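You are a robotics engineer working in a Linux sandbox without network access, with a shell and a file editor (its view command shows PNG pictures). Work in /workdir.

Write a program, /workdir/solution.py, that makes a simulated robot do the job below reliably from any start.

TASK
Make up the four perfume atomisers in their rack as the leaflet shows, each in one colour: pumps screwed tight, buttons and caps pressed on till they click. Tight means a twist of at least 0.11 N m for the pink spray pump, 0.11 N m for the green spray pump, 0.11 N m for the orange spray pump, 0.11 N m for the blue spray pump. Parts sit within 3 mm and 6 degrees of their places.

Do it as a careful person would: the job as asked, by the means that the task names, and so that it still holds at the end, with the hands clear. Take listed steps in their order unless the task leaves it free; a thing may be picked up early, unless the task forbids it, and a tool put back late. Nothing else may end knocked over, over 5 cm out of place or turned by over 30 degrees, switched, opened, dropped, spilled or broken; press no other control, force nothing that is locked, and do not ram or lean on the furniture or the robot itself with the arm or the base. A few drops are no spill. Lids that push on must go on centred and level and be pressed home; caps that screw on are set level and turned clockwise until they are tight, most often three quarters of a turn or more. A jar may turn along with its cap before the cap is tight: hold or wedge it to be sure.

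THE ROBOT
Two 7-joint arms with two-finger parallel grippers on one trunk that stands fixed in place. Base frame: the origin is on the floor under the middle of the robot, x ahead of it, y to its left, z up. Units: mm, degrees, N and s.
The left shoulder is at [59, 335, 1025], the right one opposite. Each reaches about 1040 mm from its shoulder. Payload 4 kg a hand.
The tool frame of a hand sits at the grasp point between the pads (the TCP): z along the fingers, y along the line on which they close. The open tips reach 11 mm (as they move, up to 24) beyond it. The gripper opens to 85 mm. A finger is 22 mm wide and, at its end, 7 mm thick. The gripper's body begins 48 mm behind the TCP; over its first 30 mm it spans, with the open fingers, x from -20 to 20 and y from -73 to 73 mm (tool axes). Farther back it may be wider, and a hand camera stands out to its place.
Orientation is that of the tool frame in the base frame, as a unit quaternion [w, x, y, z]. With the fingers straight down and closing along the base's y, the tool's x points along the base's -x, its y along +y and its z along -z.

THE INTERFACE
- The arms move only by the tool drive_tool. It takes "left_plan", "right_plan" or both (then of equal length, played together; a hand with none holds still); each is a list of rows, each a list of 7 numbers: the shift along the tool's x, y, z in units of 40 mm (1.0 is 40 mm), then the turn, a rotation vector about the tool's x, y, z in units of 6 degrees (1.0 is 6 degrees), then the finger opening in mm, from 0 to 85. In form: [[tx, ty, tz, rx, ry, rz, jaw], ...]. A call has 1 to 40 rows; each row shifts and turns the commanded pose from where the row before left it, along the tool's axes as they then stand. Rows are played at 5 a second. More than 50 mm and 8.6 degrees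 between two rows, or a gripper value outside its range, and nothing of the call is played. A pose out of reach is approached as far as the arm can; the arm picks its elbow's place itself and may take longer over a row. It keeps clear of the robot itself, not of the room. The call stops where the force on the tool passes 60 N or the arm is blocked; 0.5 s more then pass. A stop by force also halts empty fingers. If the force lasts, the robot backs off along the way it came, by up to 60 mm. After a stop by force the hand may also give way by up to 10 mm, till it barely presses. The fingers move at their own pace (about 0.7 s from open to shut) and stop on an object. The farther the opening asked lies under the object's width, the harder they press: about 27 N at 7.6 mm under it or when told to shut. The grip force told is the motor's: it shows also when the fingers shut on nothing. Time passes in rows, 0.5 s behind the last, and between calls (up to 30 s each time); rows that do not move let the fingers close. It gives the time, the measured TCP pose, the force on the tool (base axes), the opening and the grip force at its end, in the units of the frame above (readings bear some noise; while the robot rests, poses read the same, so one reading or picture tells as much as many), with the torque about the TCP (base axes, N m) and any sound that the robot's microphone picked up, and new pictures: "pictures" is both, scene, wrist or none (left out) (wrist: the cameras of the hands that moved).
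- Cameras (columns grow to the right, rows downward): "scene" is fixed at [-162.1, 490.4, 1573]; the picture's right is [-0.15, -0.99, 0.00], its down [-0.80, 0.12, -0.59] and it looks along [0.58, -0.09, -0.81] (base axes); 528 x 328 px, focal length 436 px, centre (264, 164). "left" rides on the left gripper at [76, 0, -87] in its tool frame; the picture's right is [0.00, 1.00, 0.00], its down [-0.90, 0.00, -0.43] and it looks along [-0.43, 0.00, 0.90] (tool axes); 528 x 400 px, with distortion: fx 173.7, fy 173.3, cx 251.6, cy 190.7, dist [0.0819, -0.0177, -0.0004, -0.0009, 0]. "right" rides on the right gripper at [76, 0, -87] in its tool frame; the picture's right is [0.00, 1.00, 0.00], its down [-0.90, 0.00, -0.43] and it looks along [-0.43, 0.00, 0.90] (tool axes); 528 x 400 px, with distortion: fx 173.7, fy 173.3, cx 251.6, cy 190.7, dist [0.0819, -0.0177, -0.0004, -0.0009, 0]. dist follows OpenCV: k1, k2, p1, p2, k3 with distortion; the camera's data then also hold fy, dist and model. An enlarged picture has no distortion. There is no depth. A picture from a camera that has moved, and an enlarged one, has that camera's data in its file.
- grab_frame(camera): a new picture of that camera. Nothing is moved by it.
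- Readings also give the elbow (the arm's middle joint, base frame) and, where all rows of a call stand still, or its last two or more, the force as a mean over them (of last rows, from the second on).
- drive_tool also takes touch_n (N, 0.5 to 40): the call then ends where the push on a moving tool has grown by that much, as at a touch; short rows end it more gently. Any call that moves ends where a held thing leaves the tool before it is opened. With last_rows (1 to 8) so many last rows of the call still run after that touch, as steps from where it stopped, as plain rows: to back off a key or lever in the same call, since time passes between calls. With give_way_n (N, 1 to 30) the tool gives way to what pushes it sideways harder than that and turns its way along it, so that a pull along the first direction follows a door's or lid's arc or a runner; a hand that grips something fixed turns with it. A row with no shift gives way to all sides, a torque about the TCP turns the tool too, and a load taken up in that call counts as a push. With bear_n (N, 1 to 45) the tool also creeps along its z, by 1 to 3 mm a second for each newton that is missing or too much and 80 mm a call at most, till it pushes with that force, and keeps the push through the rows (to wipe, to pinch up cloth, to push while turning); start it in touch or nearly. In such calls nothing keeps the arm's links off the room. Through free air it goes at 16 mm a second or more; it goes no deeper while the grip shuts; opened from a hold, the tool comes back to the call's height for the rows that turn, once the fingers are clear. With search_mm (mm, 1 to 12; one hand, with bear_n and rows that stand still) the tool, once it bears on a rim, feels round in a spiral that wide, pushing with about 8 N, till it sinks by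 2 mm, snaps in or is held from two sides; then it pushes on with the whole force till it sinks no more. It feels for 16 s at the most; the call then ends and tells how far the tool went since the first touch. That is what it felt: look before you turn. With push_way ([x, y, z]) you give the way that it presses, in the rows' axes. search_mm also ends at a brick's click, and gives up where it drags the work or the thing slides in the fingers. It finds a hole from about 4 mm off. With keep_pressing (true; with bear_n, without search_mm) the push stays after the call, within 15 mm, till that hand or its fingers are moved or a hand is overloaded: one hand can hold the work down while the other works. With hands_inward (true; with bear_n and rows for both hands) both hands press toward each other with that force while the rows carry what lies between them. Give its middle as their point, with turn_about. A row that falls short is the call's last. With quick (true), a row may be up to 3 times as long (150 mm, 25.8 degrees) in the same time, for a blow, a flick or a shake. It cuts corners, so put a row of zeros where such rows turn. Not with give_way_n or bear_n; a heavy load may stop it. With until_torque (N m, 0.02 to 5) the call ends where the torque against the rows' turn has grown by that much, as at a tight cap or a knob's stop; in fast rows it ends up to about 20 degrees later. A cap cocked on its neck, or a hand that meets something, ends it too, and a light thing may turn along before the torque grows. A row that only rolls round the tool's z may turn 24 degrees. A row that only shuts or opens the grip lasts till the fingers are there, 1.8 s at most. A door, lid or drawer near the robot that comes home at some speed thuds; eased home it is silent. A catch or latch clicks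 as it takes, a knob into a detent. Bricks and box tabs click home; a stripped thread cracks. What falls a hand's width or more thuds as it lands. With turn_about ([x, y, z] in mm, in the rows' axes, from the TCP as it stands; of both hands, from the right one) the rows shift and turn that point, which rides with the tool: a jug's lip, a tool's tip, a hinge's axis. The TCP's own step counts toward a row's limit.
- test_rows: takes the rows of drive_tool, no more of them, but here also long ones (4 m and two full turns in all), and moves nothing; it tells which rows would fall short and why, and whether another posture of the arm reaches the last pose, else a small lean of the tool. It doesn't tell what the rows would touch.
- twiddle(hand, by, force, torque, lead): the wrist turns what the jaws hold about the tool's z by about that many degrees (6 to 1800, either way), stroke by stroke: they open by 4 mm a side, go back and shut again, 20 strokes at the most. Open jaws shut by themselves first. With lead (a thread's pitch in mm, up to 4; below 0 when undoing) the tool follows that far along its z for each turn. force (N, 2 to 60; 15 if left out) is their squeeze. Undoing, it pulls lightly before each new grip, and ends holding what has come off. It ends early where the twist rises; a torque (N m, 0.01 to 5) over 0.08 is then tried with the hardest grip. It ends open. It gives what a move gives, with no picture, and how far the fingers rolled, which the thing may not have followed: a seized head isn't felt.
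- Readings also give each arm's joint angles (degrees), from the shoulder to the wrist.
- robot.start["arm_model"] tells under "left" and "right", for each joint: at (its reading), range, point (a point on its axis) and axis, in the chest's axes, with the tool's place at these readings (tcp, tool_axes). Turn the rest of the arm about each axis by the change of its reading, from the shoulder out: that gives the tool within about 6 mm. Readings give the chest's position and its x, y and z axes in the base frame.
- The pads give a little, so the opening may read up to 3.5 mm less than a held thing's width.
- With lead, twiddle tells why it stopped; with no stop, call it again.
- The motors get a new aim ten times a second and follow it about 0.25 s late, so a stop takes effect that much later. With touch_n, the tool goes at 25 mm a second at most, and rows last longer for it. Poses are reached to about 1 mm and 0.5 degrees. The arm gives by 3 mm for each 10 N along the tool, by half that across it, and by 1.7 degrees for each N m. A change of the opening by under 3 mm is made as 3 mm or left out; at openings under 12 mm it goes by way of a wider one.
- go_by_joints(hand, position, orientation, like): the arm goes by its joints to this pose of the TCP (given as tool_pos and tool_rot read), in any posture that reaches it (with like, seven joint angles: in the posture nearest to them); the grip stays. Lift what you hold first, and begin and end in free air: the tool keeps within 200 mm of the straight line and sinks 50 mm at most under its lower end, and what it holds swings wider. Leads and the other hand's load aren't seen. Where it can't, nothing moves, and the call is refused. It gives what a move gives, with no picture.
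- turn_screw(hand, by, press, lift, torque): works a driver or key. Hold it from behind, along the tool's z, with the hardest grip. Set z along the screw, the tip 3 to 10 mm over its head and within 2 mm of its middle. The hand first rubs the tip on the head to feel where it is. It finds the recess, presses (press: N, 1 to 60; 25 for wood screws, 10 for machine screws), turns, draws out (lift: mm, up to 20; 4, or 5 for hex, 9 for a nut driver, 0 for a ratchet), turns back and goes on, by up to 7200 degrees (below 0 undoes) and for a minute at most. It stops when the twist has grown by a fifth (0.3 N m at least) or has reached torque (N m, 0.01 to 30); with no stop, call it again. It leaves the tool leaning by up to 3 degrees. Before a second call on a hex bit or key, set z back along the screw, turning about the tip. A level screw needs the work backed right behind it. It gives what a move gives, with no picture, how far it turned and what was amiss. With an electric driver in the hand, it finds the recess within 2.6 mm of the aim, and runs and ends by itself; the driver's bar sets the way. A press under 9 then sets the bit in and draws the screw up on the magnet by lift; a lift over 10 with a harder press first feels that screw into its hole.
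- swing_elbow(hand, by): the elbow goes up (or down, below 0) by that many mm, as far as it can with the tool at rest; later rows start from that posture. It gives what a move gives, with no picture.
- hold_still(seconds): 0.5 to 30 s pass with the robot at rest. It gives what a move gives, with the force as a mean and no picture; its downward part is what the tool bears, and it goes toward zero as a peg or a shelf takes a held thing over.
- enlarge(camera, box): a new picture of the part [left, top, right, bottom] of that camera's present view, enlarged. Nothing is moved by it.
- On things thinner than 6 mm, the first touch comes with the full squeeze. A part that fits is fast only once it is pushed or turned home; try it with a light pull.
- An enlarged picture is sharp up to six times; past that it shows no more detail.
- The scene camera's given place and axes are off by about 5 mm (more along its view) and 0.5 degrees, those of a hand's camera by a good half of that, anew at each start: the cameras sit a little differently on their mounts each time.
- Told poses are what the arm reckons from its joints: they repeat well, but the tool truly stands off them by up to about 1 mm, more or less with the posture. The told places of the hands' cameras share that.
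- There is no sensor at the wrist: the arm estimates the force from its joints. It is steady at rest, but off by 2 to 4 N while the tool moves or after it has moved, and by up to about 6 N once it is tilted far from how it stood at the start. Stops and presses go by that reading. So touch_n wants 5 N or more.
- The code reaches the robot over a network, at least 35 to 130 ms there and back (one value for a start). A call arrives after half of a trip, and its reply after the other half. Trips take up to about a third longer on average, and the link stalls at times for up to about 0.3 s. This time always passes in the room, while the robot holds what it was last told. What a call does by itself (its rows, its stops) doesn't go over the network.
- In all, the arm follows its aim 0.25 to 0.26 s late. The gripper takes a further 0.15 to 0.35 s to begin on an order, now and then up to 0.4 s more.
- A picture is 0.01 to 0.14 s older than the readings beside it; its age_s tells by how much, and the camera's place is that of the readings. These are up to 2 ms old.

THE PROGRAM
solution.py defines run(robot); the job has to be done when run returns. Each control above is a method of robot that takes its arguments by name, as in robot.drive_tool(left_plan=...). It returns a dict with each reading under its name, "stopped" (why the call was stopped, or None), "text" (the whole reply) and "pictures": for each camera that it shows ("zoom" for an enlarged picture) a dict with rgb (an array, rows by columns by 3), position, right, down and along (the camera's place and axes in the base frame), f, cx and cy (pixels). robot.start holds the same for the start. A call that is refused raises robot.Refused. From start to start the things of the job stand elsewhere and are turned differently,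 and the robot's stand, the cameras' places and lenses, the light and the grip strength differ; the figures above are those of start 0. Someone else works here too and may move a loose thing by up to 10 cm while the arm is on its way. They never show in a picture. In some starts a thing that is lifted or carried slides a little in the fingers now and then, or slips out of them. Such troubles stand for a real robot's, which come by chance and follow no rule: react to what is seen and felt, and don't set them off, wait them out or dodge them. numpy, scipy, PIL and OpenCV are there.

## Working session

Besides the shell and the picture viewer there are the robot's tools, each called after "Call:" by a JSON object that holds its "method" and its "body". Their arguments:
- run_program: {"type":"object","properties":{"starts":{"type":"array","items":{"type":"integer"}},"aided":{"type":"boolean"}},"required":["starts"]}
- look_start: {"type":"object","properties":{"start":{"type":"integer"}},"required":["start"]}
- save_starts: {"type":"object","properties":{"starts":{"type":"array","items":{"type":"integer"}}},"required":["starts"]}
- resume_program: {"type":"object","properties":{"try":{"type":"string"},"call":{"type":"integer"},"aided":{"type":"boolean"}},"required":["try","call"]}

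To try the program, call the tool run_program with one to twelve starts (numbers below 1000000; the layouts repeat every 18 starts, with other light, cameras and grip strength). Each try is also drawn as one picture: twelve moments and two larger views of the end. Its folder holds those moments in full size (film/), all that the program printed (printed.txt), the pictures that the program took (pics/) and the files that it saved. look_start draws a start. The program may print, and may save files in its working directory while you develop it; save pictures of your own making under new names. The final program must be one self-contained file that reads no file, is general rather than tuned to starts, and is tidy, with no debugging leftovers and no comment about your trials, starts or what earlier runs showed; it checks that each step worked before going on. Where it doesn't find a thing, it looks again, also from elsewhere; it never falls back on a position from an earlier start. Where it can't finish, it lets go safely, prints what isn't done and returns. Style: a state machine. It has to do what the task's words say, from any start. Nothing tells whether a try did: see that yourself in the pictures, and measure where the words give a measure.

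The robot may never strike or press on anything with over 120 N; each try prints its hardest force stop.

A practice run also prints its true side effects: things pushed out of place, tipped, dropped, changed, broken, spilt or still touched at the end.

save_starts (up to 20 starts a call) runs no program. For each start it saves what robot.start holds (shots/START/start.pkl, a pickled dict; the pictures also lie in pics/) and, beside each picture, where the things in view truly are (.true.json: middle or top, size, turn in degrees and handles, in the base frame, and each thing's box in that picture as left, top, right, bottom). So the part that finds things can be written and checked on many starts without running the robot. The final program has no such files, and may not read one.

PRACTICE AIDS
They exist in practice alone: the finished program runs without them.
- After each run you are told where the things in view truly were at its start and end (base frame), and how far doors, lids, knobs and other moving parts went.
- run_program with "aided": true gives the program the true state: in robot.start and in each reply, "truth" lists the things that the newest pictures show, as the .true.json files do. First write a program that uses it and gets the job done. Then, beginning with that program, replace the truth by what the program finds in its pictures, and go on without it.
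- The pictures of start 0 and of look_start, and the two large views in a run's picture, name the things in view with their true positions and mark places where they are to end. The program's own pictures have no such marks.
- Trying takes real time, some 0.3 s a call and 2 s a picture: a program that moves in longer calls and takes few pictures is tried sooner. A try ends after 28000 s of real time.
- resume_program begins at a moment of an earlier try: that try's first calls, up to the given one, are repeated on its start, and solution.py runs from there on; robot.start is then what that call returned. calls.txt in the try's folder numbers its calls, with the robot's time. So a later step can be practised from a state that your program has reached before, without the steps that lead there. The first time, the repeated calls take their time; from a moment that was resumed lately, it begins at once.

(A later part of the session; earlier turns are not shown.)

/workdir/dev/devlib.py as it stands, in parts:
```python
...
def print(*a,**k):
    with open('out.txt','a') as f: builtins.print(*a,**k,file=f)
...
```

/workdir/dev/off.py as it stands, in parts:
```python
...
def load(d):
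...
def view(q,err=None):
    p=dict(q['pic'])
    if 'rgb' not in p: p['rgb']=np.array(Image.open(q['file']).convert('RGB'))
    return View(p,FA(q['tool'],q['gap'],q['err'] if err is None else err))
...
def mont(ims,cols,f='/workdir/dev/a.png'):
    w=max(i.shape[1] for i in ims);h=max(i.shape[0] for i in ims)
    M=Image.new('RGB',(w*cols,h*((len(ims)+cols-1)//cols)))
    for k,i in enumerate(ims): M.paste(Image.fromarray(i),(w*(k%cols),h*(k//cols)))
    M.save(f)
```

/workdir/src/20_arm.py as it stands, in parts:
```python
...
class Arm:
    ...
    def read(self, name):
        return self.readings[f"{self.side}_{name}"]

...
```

```bash
cd /workdir; cat dev/build.sh dev/devlib.py dev/off.py dev/t1.py dev/showlog.py dev/tab.py; ls runs; ls runs/007*/ | head -40
```

```text
#!/bin/bash
cd /workdir; if [ -n "$1" ]; then cat src/*.py dev/devlib.py "$@" > solution.py; else cat src/*.py > solution.py; fi; python3 -m py_compile solution.py

# ======== dev only
import builtins, pickle, time, traceback
np.set_printoptions(precision=2, suppress=True, linewidth=200)
LOG=[]; DEV={'tag':'','truth':None,'n':0}
def print(*a,**k):
    with open('out.txt','a') as f: builtins.print(*a,**k,file=f)
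def tag(t): DEV['tag']=t
_call=Arm.call
def _devcall(self,control,**a):
    t0=time.time()
    r=_call(self,control,**a); DEV['n']+=1
    if r.get('truth'): DEV['truth']=r['truth']
    if control=='enlarge':
        p=dict(r['pictures']['zoom']); p['jpg']=cv2.imencode('.png',p.pop('rgb'))[1] if DEV.get('keep') else None
        LOG.append(dict(pic=p,n=DEV['n'],tag=DEV['tag'],side=self.side,tool=self.pose,gap=self.gap,err=self.camera_error.copy(),truth=r.get('truth'),joints=self.joints))
        print(f"  #{DEV['n']} pic{len(LOG)} {DEV['tag']}")
    else:
        e=inverse(self.aim)@self.pose
        opt={k:v for k,v in a.items() if not k.endswith('_plan') and k not in('position','orientation','like','hand')}
        n=len(a.get(self.side+'_plan',[]))
        lines=[l for l in r['text'].splitlines() if not l.startswith(('left_','right_','chest','t:','left joints','right joints'))]
        print(f"  #{DEV['n']} {control[:5]} {self.side[0]} n{n} t={r.get('t')} p",self.pose[:3,3],'e',self.pose[:3,3]-self.aim[:3,3],'F',self.force,'T',np.array(self.read('ft_torque')),'g',self.gap,self.read('grasp_force'),'q',self.joints.round().astype(int),opt or '',lines or '')
    return r
Arm.call=_devcall
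def dump(): pickle.dump(LOG,open('log.pkl','wb'))
def truth_of(robot):
    return {t['name']:t for t in robot.start.get('truth',[])}
def true_board(T):
    po=np.array(T['orange spray pump']['centre']); a=T['orange spray pump']['yaw']
    c=apply(shift(*po)@turn('z',a),[-178,-20,0]); l=turn('z',-a)[:3,:3]@c
    l[0]=round(l[0]/50)*50; l[1]=686; l[2]=758
    return turn('z',a)@shift(*l)
import glob,os,pickle,sys,json
exec(''.join(open(f).read() for f in sorted(glob.glob('/workdir/src/*.py'))))
np.set_printoptions(precision=2,suppress=True,linewidth=200)
from PIL import Image,ImageDraw
class FA:
    def __init__(s,pose,gap,err): s.pose,s.gap,s.camera_error=pose,gap,np.array(err,float)
def load(d):
    L=pickle.load(open(f'/workdir/runs/{d}/log.pkl','rb'))
    if 'pic' not in L[0]:
        out=[]
        for q in L:
            if 'f' not in q or 'dist' in q: continue
            T=shift(*q['tp']);T[:3,:3]=q['tR']
            out.append(dict(pic=q,tag=q['tag'],side=q['side'],tool=T,gap=q['gap'],err=np.zeros(3),truth=q['truth'],i=len(out)+1))
        return out
    fs=sorted(glob.glob(f'/workdir/runs/{d}/pics/*_zoom.png'),key=lambda f:int(os.path.basename(f).split('_')[0]))
    for i,q in enumerate(L): q['i']=i+1; q['file']=fs[len(fs)-len(L)+i]
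    return L
def view(q,err=None):
    p=dict(q['pic'])
    if 'rgb' not in p: p['rgb']=np.array(Image.open(q['file']).convert('RGB'))
    return View(p,FA(q['tool'],q['gap'],q['err'] if err is None else err))
def truth(L): return {t['name']:t for q in L[::-1] for t in (q['truth'] or [])}
def true_board(T):
    po=np.array(T['orange spray pump']['centre']); a=T['orange spray pump']['yaw']
    c=apply(shift(*po)@turn('z',a),[-178,-20,0]); l=turn('z',-a)[:3,:3]@c
    l[0]=round(l[0]/50)*50; l[1]=686; l[2]=758
    return turn('z',a)@shift(*l)
def draw(v,pts=(),sc=1,text='',crop=None):
    im=cv2.resize(v.rgb.astype(np.uint8),None,fx=sc,fy=sc,interpolation=cv2.INTER_CUBIC)
    for P,c in pts:
        for p in P: cv2.circle(im,tuple(np.round(((p+.5)*sc-.5)*16).astype(int).tolist()),12,c,-1,cv2.LINE_AA,4)
    if crop is not None:
        c,h=crop; im=cv2.getRectSubPix(im,(2*h,2*h),tuple((np.array(c)*sc).tolist()))
    cv2.putText(im,text,(2,12),0,.4,(255,255,0),1); return im
def mont(ims,cols,f='/workdir/dev/a.png'):
    w=max(i.shape[1] for i in ims);h=max(i.shape[0] for i in ims)
    M=Image.new('RGB',(w*cols,h*((len(ims)+cols-1)//cols)))
    for k,i in enumerate(ims): M.paste(Image.fromarray(i),(w*(k%cols),h*(k//cols)))
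    M.save(f)
exec(open('/workdir/dev/off.py').read())
import time
ims=[]
for d in ('007_start0','007_start12','007_start8'):
    try: L=load(d)
    except Exception: continue
    T=truth(L);B=true_board(T); bench=Bench(B,list(COLOURS))
    for q in L:
        if q['tag'] in('start','home','survey'):
            v=view(q); t=time.time(); g=guess_rack(v)
            print(d,q['i'],q['tag'],g and (round(g[0],2),(g[1]-B)[:3,3],round(heading(g[1][:3,0])-heading(B[:3,0]),1),dot_colours(v,g[1])),round(time.time()-t,2))
        if q['tag']=='survey':
            t=time.time(); P=spot_parts(v,bench); print('   time',time.time()-t)
            for p in P:
                n=min((n for n in T if n.startswith(p.colour)),key=lambda n:apart(T[n]['centre'],p.middle))
                print('    ',p,p.stance,round(p.score,2),round(p.slant),'|',n.split()[-1],T[n]['tilt'],round(apart(T[n]['centre'],p.middle),1))
import sys,pickle,re,os,cv2
from PIL import Image, ImageDraw
out,cols=sys.argv[1],int(sys.argv[2]); ims=[]
sc=float(os.environ.get('SC',1))
import glob
def load(d):
    L=pickle.load(open(f'runs/{d}/log.pkl','rb')); fs=sorted(glob.glob(f'runs/{d}/pics/*_zoom.png'),key=lambda f:int(os.path.basename(f).split('_')[0]))
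    for i,q in enumerate(L):
        q['i']=i+1; q['file']=fs[len(fs)-len(L)+i] if len(fs)>=len(L) else None
    return L
for a in sys.argv[3:]:
    d,pat=a.split(':')
    for q in load(d):
        m=re.fullmatch(r'(\d+)-(\d+)',pat)
        if (m and int(m[1])<=q['i']<=int(m[2])) or str(q['i']) in pat.split(',') or re.fullmatch(pat,q['tag']):
            i=Image.open(q['file']).convert('RGB'); i=i.resize((int(i.width*sc),int(i.height*sc)),Image.LANCZOS); ImageDraw.Draw(i).text((2,2),f"{d[-7:]} {q['i']} {q['tag']}",fill=(255,255,0)); ims.append(i)
w=max(i.width for i in ims);h=max(i.height for i in ims)
M=Image.new('RGB',(w*cols,h*((len(ims)+cols-1)//cols)))
for k,i in enumerate(ims): M.paste(i,(w*(k%cols),h*(k//cols)))
M.save(out)
import json,pickle,sys
import numpy as np
for s in map(int,sys.argv[1:]):
    T={}
    for c in ['scene','left','right']:
        for t in json.load(open(f'shots/{s}/pics/000_{c}.true.json'))['things']: T[t['name']]=t
    d=pickle.load(open(f'shots/{s}/start.pkl','rb'))
    print('==',s,len(T),d['left_tool_pos'],d['right_tool_pos'],d['chest position'],d['pictures']['scene']['position'], d['pictures']['left']['f'])
    for k in ['vial','pump','button','cap']:
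        print('  ',k,' | '.join(f"{n[0]} {t['centre'][0]:.0f},{t['centre'][1]:.0f},{t['centre'][2]:.0f} y{t['yaw']:.0f}"+(f" TILT{t['tilt']}" if t['tilt'] else '') for n,t in sorted(T.items()) if n.endswith(k)), set(tuple(t['size']) for n,t in T.items() if n.endswith(k)))
    for n in T:
        if not any(n.endswith(k) for k in ['vial','pump','button','cap']): print(T[n])
002_start12
003_start7
004_start7
005_start0
005_start10
005_start17
005_start3
005_start6
005_start9
006_start2
007_start0
007_start12
007_start8
008_start0
009_start15
009_start2
010_start11
010_start16
010_start2
011_start11
011_start2
012_start2
013_start16
013_start2
014_start8
014_start9
runs/007_start0/:
calls.txt
film
film.png
log.pkl
out.txt
pics
printed.txt
solution.py

runs/007_start12/:
calls.txt
film
film.png
log.pkl
out.txt
pics
printed.txt
solution.py

runs/007_start8/:
calls.txt
film
film.png
log.pkl
out.txt
pics
printed.txt
solution.py
```

View /workdir/start0/pics/000_scene.png

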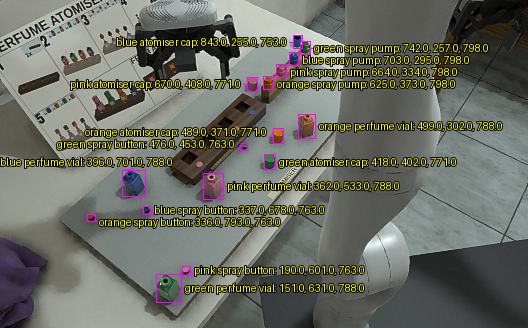

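```bash
cd /workdir; SC=0.7 python3 dev/showlog.py dev/a.png 4 '007_start0:survey' '007_start12:survey' '007_start8:survey'; python3 dev/t1.py; python3 dev/tab.py 0 1 2 3 4 5 6 7 8 9 10 11 12 13 14 15 16 17
```

```text
007_start0 1 start (np.float32(4.86), array([-0.85, -2.35,  0.  ]), -0.1, (['pink', 'green', 'orange', 'blue'], array([1., 1., 1., 1.]))) 0.06
007_start0 2 start (np.float32(5.87), array([-1.46,  1.34,  0.  ]), 0.1, (['pink', 'green', 'orange', 'blue'], array([1., 1., 1., 1.]))) 0.05
007_start0 3 home (np.float32(5.94), array([2.46, 2.14, 0.  ]), -0.1, (['pink', 'green', 'orange', 'blue'], array([1., 1., 1., 1.]))) 0.06
007_start0 4 home (np.float32(6.0), array([1.99, 2.34, 0.  ]), -0.3, (['pink', 'green', 'orange', 'blue'], array([1., 1., 1., 1.]))) 0.05
007_start0 5 home None 0.04
007_start0 6 home None 0.04
007_start0 7 home None 0.05
007_start0 8 home None 0.04
007_start0 9 survey None 0.05
   time 0.31262898445129395
     pink vial 0 0.77 31 | vial 0 2.1
     pink button 0 0.77 15 | button 0 2.4
     orange button 90 0.55 26 | button 0 3.3
     blue cap 90 0.78 28 | vial 0 17.2
     blue button 0 0.75 16 | button 0 3.6
007_start0 11 survey (np.float32(6.02), array([1.07, 2.25, 0.  ]), -0.1, (['pink', 'green', 'orange', 'blue'], array([1., 1., 1., 1.]))) 0.06
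   time 0.3919947147369385
     pink cap 0 0.91 35 | cap 0 2.2
     pink vial 0 0.42 23 | vial 0 3.6
     green button 0 0.8 4 | button 0 2.7
     green cap 0 0.84 12 | cap 0 1.1
007_start0 13 survey None 0.04
   time 0.49149298667907715
     pink cap 0 0.89 28 | cap 0 2.6
     pink pump 0 0.74 18 | pump 0 3.5
     green pump 0 0.69 15 | pump 0 1.5
     orange pump 0 0.75 26 | pump 0 2.7
     orange cap 90 0.71 33 | vial 0 24.5
     blue cap 0 0.79 28 | cap 180 2.9
     blue pump 0 0.68 13 | pump 0 3.4
007_start12 1 start (np.float32(4.25), array([ 2.38, -5.53,  0.  ]), 0.2, (['pink', 'green', 'orange', 'blue'], array([1.  , 0.  , 1.  , 0.98]))) 0.05
007_start12 2 start (np.float32(4.65), array([ -5.44, -65.21,   0.  ]), 0.1, (['green', 'orange', 'blue', 'pink'], array([0.99, 1.  , 0.98, 0.  ]))) 0.05
007_start12 3 home None 0.04
007_start12 4 home None 0.04
007_start12 5 home None 0.04
007_start12 6 home (np.float32(4.34), array([-366.16, -765.83,    0.  ]), -87.4, (['orange', 'pink', 'green', 'blue'], array([0.14, 0.  , 0.  , 0.  ]))) 0.06
007_start12 7 home None 0.04
007_start12 8 home None 0.04
007_start12 9 survey None 0.04
   time 0.2609591484069824
     pink button 90 0.39 21 | button 0 1.6
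     green cap 90 0.87 19 | vial 0 12.5
     blue button 0 0.72 21 | button 0 1.1
007_start12 11 survey (np.float32(6.03), array([6.11, 1.74, 0.  ]), -0.1, (['pink', 'green', 'orange', 'blue'], array([1., 1., 1., 1.]))) 0.05
   time 0.6183528900146484
     pink button 90 0.29 21 | cap 0 80.0
     pink cap 0 0.9 7 | cap 0 6.8
     pink button 0 0.85 37 | button 0 6.6
     green button 0 0.24 12 | cap 0 127.4
     green cap 0 0.81 14 | cap 0 5.8
     orange cap 90 0.78 30 | vial 0 21.5
     blue button 0 0.71 32 | button 0 7.8
     blue cap 90 0.83 18 | vial 0 13.9
     blue cap 0 0.8 15 | cap 0 4.7
007_start12 13 survey None 0.04
   time 0.5325205326080322
     pink pump 0 0.72 19 | pump 0 7.4
     green pump 0 0.72 16 | pump 0 6.3
     green button 0 0.77 38 | button 0 6.8
     orange pump 90 0.77 27 | cap 0 7.8
     orange pump 0 0.75 27 | pump 0 6.7
     blue pump 0 0.71 14 | pump 0 7.4
007_start8 1 start (np.float32(4.23), array([ 0.68, -0.97,  0.  ]), 0.4, (['pink', 'green', 'orange', 'blue'], array([1.  , 0.98, 0.  , 1.  ]))) 0.05
007_start8 2 start None 0.04
007_start8 3 home (np.float32(4.08), array([-0.87, 68.87,  0.  ]), -0.1, (['blue', 'pink', 'green', 'orange'], array([0., 1., 1., 1.]))) 0.06
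007_start8 4 home None 0.04
007_start8 5 home None 0.04
007_start8 6 home (np.float32(5.15), array([-3.33, -8.51,  0.  ]), 0.3, (['pink', 'green', 'orange', 'blue'], array([0.  , 1.  , 1.  , 0.94]))) 0.05
007_start8 7 home None 0.04
007_start8 8 home None 0.04
007_start8 9 survey None 0.04
   time 0.4735736846923828
     pink vial 0 0.66 8 | vial 0 2.0
     pink button 0 0.74 14 | button 0 2.3
     green cap 90 0.78 11 | vial 0 6.1
     orange cap 90 0.57 37 | vial 0 22.1
     blue button 0 0.79 28 | button 0 1.1
     blue cap 90 0.77 20 | vial 0 13.3
     blue button 90 0.21 20 | vial 0 10.7
007_start8 11 survey (np.float32(6.03), array([ 1.63, -1.47,  0.  ]), 0.2, (['pink', 'green', 'orange', 'blue'], array([1., 1., 1., 1.]))) 0.06
   time 0.2937197685241699
     pink button 0 0.81 34 | button 0 4.7
     pink button 90 0.43 24 | cap 0 10.0
     orange cap 90 0.69 36 | vial 0 20.8
     blue cap 0 0.86 8 | cap 0 2.8
007_start8 13 survey None 0.04
   time 0.31358981132507324
     pink pump 0 0.68 18 | pump 0 2.4
     pink cap 0 0.84 31 | cap 0 4.6
     green cap 0 0.77 27 | cap 180 1.2
     green pump 0 0.64 15 | pump 0 1.6
     orange pump 0 0.73 26 | pump 0 3.6
     orange pump 90 0.77 29 | cap 0 3.9
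     blue pump 0 0.64 13 | pump 0 2.6
== 0 16 [363.5, 532.1, 1099.5] [373.0, 48.8, 1089.8] [0.0, 0.2, 1024.9] [-162.1  490.4 1573. ] 173.7
   vial b 396,701,788 y51 | g 151,631,788 y53 | o 499,302,788 y-168 | p 362,533,788 y48 {(28.0, 28.0, 60.0)}
   pump b 703,295,798 y-45 | g 742,257,798 y-45 | o 625,373,798 y-45 | p 664,334,798 y-45 {(25.0, 25.0, 71.0)}
   button b 337,678,763 y0 | g 476,453,763 y-22 | o 336,793,763 y70 | p 190,601,763 y147 {(13.0, 13.0, 11.0)}
   cap b 843,255,753 y-23 TILT180 | g 418,402,771 y-92 | o 489,371,771 y-130 | p 670,408,771 y91 {(25.0, 25.0, 27.0)}
== 1 16 [526.4, 132.4, 1027.1] [420.7, -344.5, 1078.9] [0.0, 0.2, 1024.9] [ 347.4 -472.6 2058.2] 173.7
   vial b 670,191,788 y89 | g 636,12,788 y62 | o 551,-60,788 y47 | p 565,176,788 y121 {(28.0, 28.0, 60.0)}
   pump b 706,-388,798 y-90 | g 706,-443,798 y-90 | o 706,-278,798 y-90 | p 706,-333,798 y-90 {(25.0, 25.0, 71.0)}
   button b 551,-111,763 y-72 | g 623,236,763 y175 | o 558,240,763 y33 {(13.0, 13.0, 11.0)}
   cap b 606,-348,771 y21 | g 755,-305,771 y46 | o 658,-414,771 y-179 | p 560,-214,771 y-130 {(25.0, 25.0, 27.0)}
{'name': 'atomiser rack', 'centre': [716.0, -100.0, 772.0], 'size': [270.0, 75.0, 28.0], 'yaw': -90.0, 'tilt': 0, 'foot_top_z': [758.0, 786.0], 'box': [287, 231, 393, 260]}
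== 2 16 [449.1, 98.4, 1085.1] [391.6, -242.1, 1110.7] [0.1, 0.0, 1025.0] [ 488.  -153.5 1759.1] 173.7
   vial b 758,164,788 y170 | g 627,84,788 y-96 | o 576,209,788 y141 | p 681,224,788 y176 {(28.0, 28.0, 60.0)}
   pump b 706,-338,798 y-90 | g 706,-393,798 y-90 | o 706,-228,798 y-90 | p 706,-283,798 y-90 {(25.0, 25.0, 71.0)}
   button b 617,-44,763 y-106 | g 747,218,763 y-179 | o 586,122,763 y-112 | p 550,2,763 y-145 {(13.0, 13.0, 11.0)}
   cap b 798,-293,771 y168 | g 609,-300,771 y-47 | o 538,-306,771 y-17 | p 548,-210,771 y46 {(25.0, 25.0, 27.0)}
== 3 16 [354.6, 547.2, 1106.3] [370.2, 64.4, 1028.9] [0.1, -0.1, 1024.7] [ 473.   301.1 1881. ] 173.7
   vial b 225,611,788 y-102 | g 272,935,754 y44 TILT90 | o 382,571,788 y67 | p 337,820,788 y107 {(28.0, 28.0, 60.0)}
   pump b 703,366,798 y-45 | g 742,327,798 y-45 | o 625,444,798 y-45 | p 664,405,798 y-45 {(25.0, 25.0, 71.0)}
   button b 351,718,763 y117 | g 344,649,763 y-36 | o 378,621,763 y127 | p 166,749,763 y-133 {(13.0, 13.0, 11.0)}
   cap b 774,381,771 y-9 | g 451,492,771 y179 | o 622,580,771 y91 | p 719,196,753 y115 TILT180 {(25.0, 25.0, 27.0)}
== 4 16 [496.6, 221.3, 1025.2] [422.5, -181.4, 1101.3] [-0.0, 0.0, 1024.6] [ 469.2  -87.4 1824.1] 173.7
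   vial b 582,280,788 y-4 | g 621,379,788 y114 | o 796,296,788 y158 | p 783,23,788 y16 {(28.0, 28.0, 60.0)}
   pump b 706,-238,798 y-90 | g 706,-293,798 y-90 | o 706,-128,798 y-90 | p 706,-183,798 y-90 {(25.0, 25.0, 71.0)}
   button b 643,-9,763 y-137 | g 615,64,763 y-2 | o 594,428,745 y-118 | p 550,143,763 y103 {(13.0, 13.0, 11.0)}
   cap b 552,-62,771 y71 | g 781,-261,771 y-64 | o 540,-237,771 y-177 | p 595,21,771 y117 {(25.0, 25.0, 27.0)}
== 5 16 [523.6, 143.8, 1022.8] [428.8, -165.2, 1082.2] [0.0, -0.2, 1024.8] [ 319.7  773.2 1164.1] 173.7
   vial b 556,193,788 y-61 | g 575,80,788 y-119 | o 731,333,788 y163 | p 774,197,788 y34 {(28.0, 28.0, 60.0)}
   pump b 706,-288,798 y-90 | g 706,-343,798 y-90 | o 706,-178,798 y-90 | p 706,-233,798 y-90 {(25.0, 25.0, 71.0)}
   button b 716,256,763 y134 | g 784,310,763 y119 | o 642,191,763 y109 | p 603,258,763 y138 {(13.0, 13.0, 11.0)}
   cap b 631,-346,771 y-56 | g 626,-141,771 y29 | o 571,-65,771 y-12 | p 799,-122,771 y108 {(25.0, 25.0, 27.0)}
== 6 16 [376.2, -8.2, 1033.6] [373.1, -546.9, 1025.6] [-0.0, -0.1, 1025.0] [ 862.1  182.5 1453.9] 173.7
   vial b 653,-158,788 y98 | g 637,-324,788 y-179 | o 574,-565,788 y-53 | p 511,-273,788 y-67 {(28.0, 28.0, 60.0)}
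   pump b 331,-667,798 y-135 | g 292,-706,798 y-135 | o 409,-590,798 y-135 | p 370,-628,798 y-135 {(25.0, 25.0, 71.0)}
   button b 607,-270,763 y98 | g 786,-286,763 y2 | o 815,-309,763 y120 | p 374,-416,763 y-100 {(13.0, 13.0, 11.0)}
   cap b 475,-645,771 y-169 | g 190,-618,771 y65 | o 318,-752,771 y28 | p 418,-473,771 y-32 {(25.0, 25.0, 27.0)}
== 7 16 [431.8, 158.6, 1071.1] [496.9, -220.6, 1027.9] [-0.2, -0.1, 1024.6] [ 538.9 -199.5 1734.3] 173.7
   vial b 704,334,788 y-133 | g 610,281,788 y-26 | o 790,202,788 y-55 | p 804,139,788 y-21 {(28.0, 28.0, 60.0)}
   pump b 706,-188,798 y-90 | g 706,-243,798 y-90 | o 706,-78,798 y-90 | p 706,-133,798 y-90 {(25.0, 25.0, 71.0)}
   button b 743,270,763 y163 | g 568,464,763 y-21 | o 780,382,763 y-155 {(13.0, 13.0, 11.0)}
   cap b 545,-95,771 y81 | g 787,-228,771 y-115 | o 623,16,771 y-77 | p 607,-106,771 y-22 {(25.0, 25.0, 27.0)}
{'name': 'atomiser work board', 'centre': [686.0, 100.0, 771.0], 'size': [730.0, 340.0, 63.0], 'yaw': -90.0, 'tilt': 0, 'foot_top_z': [740.0, 803.0], 'box': [231, 152, 540, 280]}
== 8 16 [446.7, 111.6, 1110.1] [484.8, -246.4, 1015.1] [0.3, 0.2, 1024.7] [ 372.2  151.6 1771.4] 173.7
   vial b 749,277,788 y8 | g 589,245,788 y62 | o 795,94,788 y71 | p 685,265,788 y-145 {(28.0, 28.0, 60.0)}
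   pump b 706,-338,798 y-90 | g 706,-393,798 y-90 | o 706,-228,798 y-90 | p 706,-283,798 y-90 {(25.0, 25.0, 71.0)}
   button b 804,314,763 y173 | g 542,-100,763 y-6 | o 686,359,746 y98 TILT90 | p 675,172,763 y37 {(13.0, 13.0, 11.0)}
   cap b 638,-90,771 y2 | g 759,-471,753 y-144 TILT180 | o 644,-175,771 y-83 | p 562,-178,771 y120 {(25.0, 25.0, 27.0)}
== 9 16 [451.5, 561.0, 1086.4] [375.1, 27.9, 1021.6] [-0.0, 0.1, 1024.8] [ 505.7  106.3 1790.4] 173.7
   vial b 297,632,788 y-152 | g 359,539,788 y-155 | o 353,719,788 y26 | p 408,429,788 y-27 {(28.0, 28.0, 60.0)}
   pump b 738,260,798 y-45 | g 777,221,798 y-45 | o 661,338,798 y-45 | p 699,299,798 y-45 {(25.0, 25.0, 71.0)}
   button b 397,651,763 y-51 | g 414,478,763 y-145 | o 327,782,746 y48 TILT90 | p 395,570,763 y-132 {(13.0, 13.0, 11.0)}
   cap b 485,331,771 y103 | g 821,252,771 y-163 | o 767,298,771 y-155 | p 752,366,771 y-2 {(25.0, 25.0, 27.0)}
== 10 16 [452.4, -82.9, 1045.7] [341.8, -476.6, 1010.7] [-0.1, 0.1, 1024.8] [ 786.6  100.6 1487.4] 173.7
   vial b 537,-364,788 y-146 | g 453,-363,788 y66 | o 376,-450,788 y-31 | p 592,-224,788 y32 {(28.0, 28.0, 60.0)}
   pump b 296,-703,798 y-135 | g 257,-742,798 y-135 | o 374,-625,798 y-135 | p 335,-664,798 y-135 {(25.0, 25.0, 71.0)}
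   button b 470,-411,763 y-69 | g 527,-587,763 y72 | o 464,-448,763 y29 | p 390,-381,763 y-40 {(13.0, 13.0, 11.0)}
   cap b 190,-670,771 y-90 | g 351,-732,771 y-128 | o 327,-515,771 y-107 | p 567,-551,771 y-119 {(25.0, 25.0, 27.0)}
== 11 14 [430.8, 159.4, 1098.9] [446.7, -310.3, 1038.9] [-0.0, 0.2, 1024.7] [ 459.8 -316.4 1783.5] 173.7
   vial b 582,133,788 y-74 | g 749,168,788 y-179 | o 642,383,754 y68 TILT90 | p 577,77,788 y-169 {(28.0, 28.0, 60.0)}
   pump b 706,-338,798 y-90 | g 706,-393,798 y-90 | o 706,-228,798 y-90 | p 706,-283,798 y-90 {(25.0, 25.0, 71.0)}
   button b 760,240,763 y-73 | o 602,194,763 y150 {(13.0, 13.0, 11.0)}
   cap b 562,-155,771 y42 | g 624,-75,771 y165 | o 588,-403,771 y93 | p 617,-14,771 y108 {(25.0, 25.0, 27.0)}
== 12 16 [436.3, 143.2, 1073.5] [398.1, -230.6, 1109.6] [0.0, -0.1, 1024.8] [ 441.2 -274.9 1780.6] 173.7
   vial b 587,-27,788 y6 | g 736,237,788 y130 | o 561,38,788 y-159 | p 556,328,754 y-68 TILT90 {(28.0, 28.0, 60.0)}
   pump b 706,-388,798 y-90 | g 706,-443,798 y-90 | o 706,-278,798 y-90 | p 706,-333,798 y-90 {(25.0, 25.0, 71.0)}
   button b 705,88,763 y-76 | g 543,-175,763 y-132 | o 558,183,763 y-84 | p 552,126,763 y-54 {(13.0, 13.0, 11.0)}
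   cap b 562,-102,771 y69 | g 634,-177,771 y-122 | o 799,-369,771 y-127 | p 646,-65,771 y-34 {(25.0, 25.0, 27.0)}
== 13 16 [499.7, 212.6, 1046.6] [425.4, -172.5, 1079.5] [0.1, 0.2, 1024.8] [ 310.9 -265.  2085.2] 173.7
   vial b 581,141,788 y98 | g 591,395,788 y130 | o 645,95,788 y140 | p 660,345,788 y86 {(28.0, 28.0, 60.0)}
   pump b 706,-188,798 y-90 | g 706,-243,798 y-90 | o 706,-78,798 y-90 | p 706,-133,798 y-90 {(25.0, 25.0, 71.0)}
   button b 631,477,745 y16 | g 791,346,763 y10 | o 756,378,763 y13 | p 654,-12,763 y55 {(13.0, 13.0, 11.0)}
   cap b 570,-234,771 y135 | g 588,203,771 y-153 | o 568,2,771 y-133 | p 754,-279,753 y142 {(25.0, 25.0, 27.0)}
== 14 16 [517.6, 165.2, 1039.0] [521.2, -349.2, 1015.3] [0.0, 0.2, 1024.7] [ 455.8  -55.4 1772.5] 173.7
   vial b 737,201,788 y-149 | g 743,254,788 y9 | o 724,133,788 y-140 | p 789,109,788 y22 {(28.0, 28.0, 60.0)}
   pump b 706,-388,798 y-90 | g 706,-443,798 y-90 | o 706,-278,798 y-90 | p 706,-333,798 y-90 {(25.0, 25.0, 71.0)}
   button b 580,79,763 y130 | g 660,278,745 y71 | o 583,5,763 y-29 | p 651,-123,763 y-16 {(13.0, 13.0, 11.0)}
   cap b 573,-264,771 y14 | g 634,-371,771 y116 | o 796,-342,771 y-72 | p 622,-60,771 y-178 {(25.0, 25.0, 27.0)}
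== 15 16 [534.8, 95.4, 1017.0] [462.1, -285.9, 1065.8] [-0.1, 0.1, 1024.7] [ 306.   744.3 1195.1] 173.7
   vial b 755,245,788 y121 | g 588,291,788 y-139 | o 643,-84,788 y-97 | p 614,-1,788 y-109 {(28.0, 28.0, 60.0)}
   pump b 706,-288,798 y-90 | g 706,-343,798 y-90 | o 706,-178,798 y-90 | p 706,-233,798 y-90 {(25.0, 25.0, 71.0)}
   button b 607,227,763 y17 | g 569,223,763 y80 | o 606,353,763 y-24 | p 668,240,763 y-90 {(13.0, 13.0, 11.0)}
   cap b 630,-245,771 y122 | g 569,-80,771 y160 | o 610,-413,753 y139 TILT180 | p 784,-328,771 y112 {(25.0, 25.0, 27.0)}
== 16 16 [425.7, 174.0, 1084.6] [462.5, -286.6, 1103.2] [0.0, 0.1, 1024.8] [ 457.3 -144.6 1814.6] 173.7
   vial b 589,120,788 y-129 | g 805,57,788 y-92 | o 754,186,788 y-166 | p 551,192,788 y101 {(28.0, 28.0, 60.0)}
   pump b 706,-388,798 y-90 | g 706,-443,798 y-90 | o 706,-278,798 y-90 | p 706,-333,798 y-90 {(25.0, 25.0, 71.0)}
   button b 576,242,763 y177 | g 770,146,763 y141 | o 624,-28,763 y102 | p 559,77,763 y151 {(13.0, 13.0, 11.0)}
   cap b 588,-142,771 y13 | g 641,12,771 y156 | o 550,-187,771 y148 | p 637,-215,771 y29 {(25.0, 25.0, 27.0)}
== 17 16 [376.6, -15.2, 1017.1] [354.2, -493.5, 1080.2] [0.0, -0.2, 1024.9] [ 466.8   25.3 1776.1] 173.7
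   vial b 775,-35,754 y-41 TILT90 | g 750,-285,788 y15 | o 485,-297,788 y-177 | p 565,-292,788 y-62 {(28.0, 28.0, 60.0)}
   pump b 367,-632,798 y-135 | g 328,-671,798 y-135 | o 444,-554,798 y-135 | p 405,-593,798 y-135 {(25.0, 25.0, 71.0)}
   button b 662,-191,763 y168 | g 627,-507,763 y-7 | o 832,-244,763 y33 | p 719,-217,763 y26 {(13.0, 13.0, 11.0)}
   cap b 388,-675,771 y-65 | g 527,-347,771 y20 | o 243,-577,771 y-160 | p 383,-517,771 y-158 {(25.0, 25.0, 27.0)}
```

View /workdir/dev/a.png

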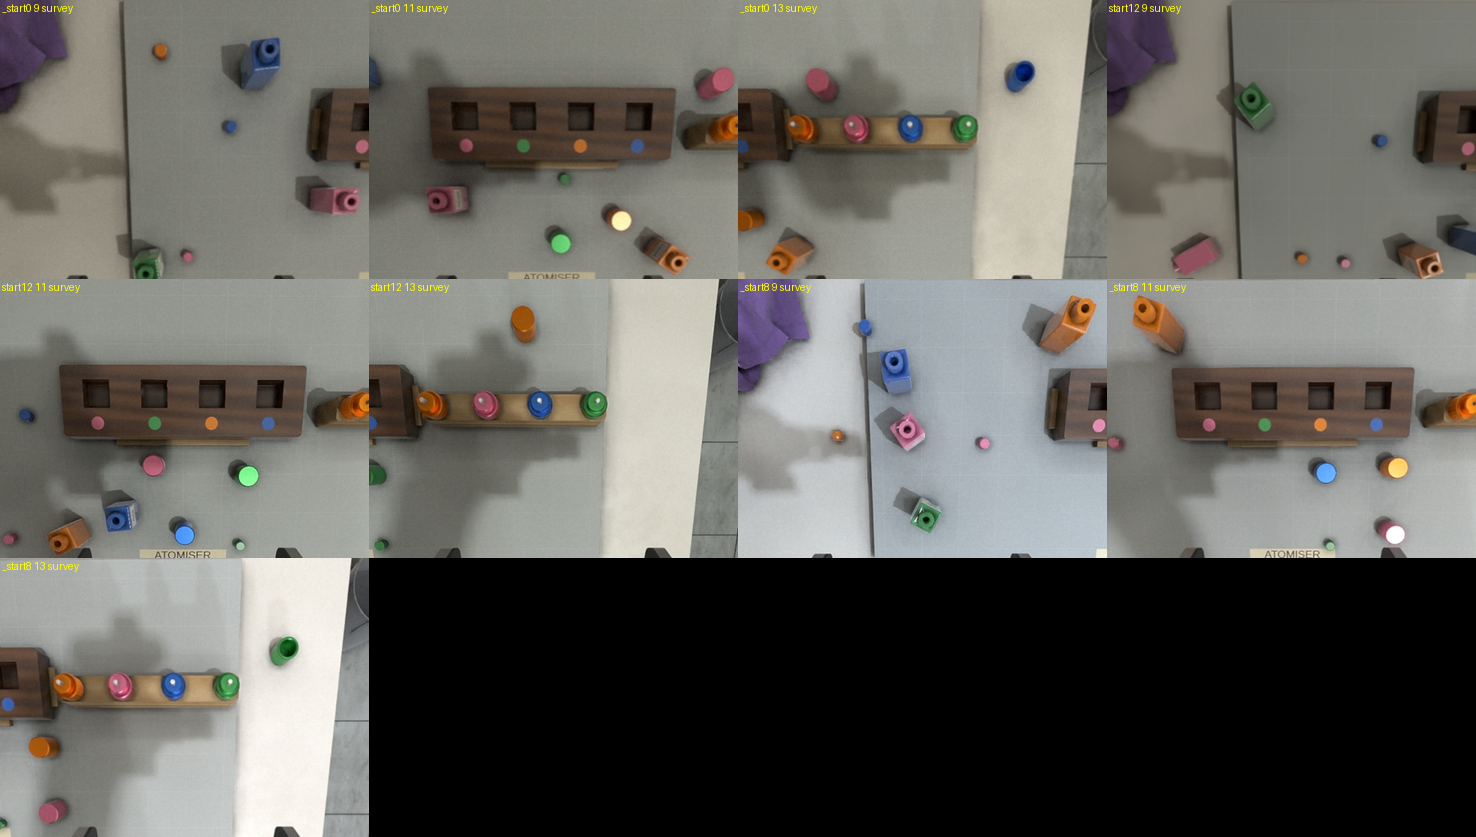

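```bash
cd /workdir; cat > dev/t2.py <<'EOF'
exec(open('/workdir/dev/off.py').read())
ims=[]
for d,i in (('007_start0',9),('007_start12',11),('007_start8',9)):
    L=load(d); q=L[i-1]; v=view(q); print(v.rgb.shape,v.f)
    h,s,b=v.tones
    ims.append(v.rgb.astype(np.uint8))
    ims.append(cv2.applyColorMap(np.clip(s*400,0,255).astype(np.uint8),cv2.COLORMAP_JET)[...,::-1])
    ims.append(cv2.cvtColor(np.dstack([h,np.clip(s*5,0,1),np.ones_like(h)]),cv2.COLOR_HSV2RGB).__mul__(255).astype(np.uint8))
mont(ims,3)
EOF
python3 dev/t2.py
```

```text
(399, 528, 3) 361.4
(399, 528, 3) 361.4
(399, 528, 3) 361.4
```

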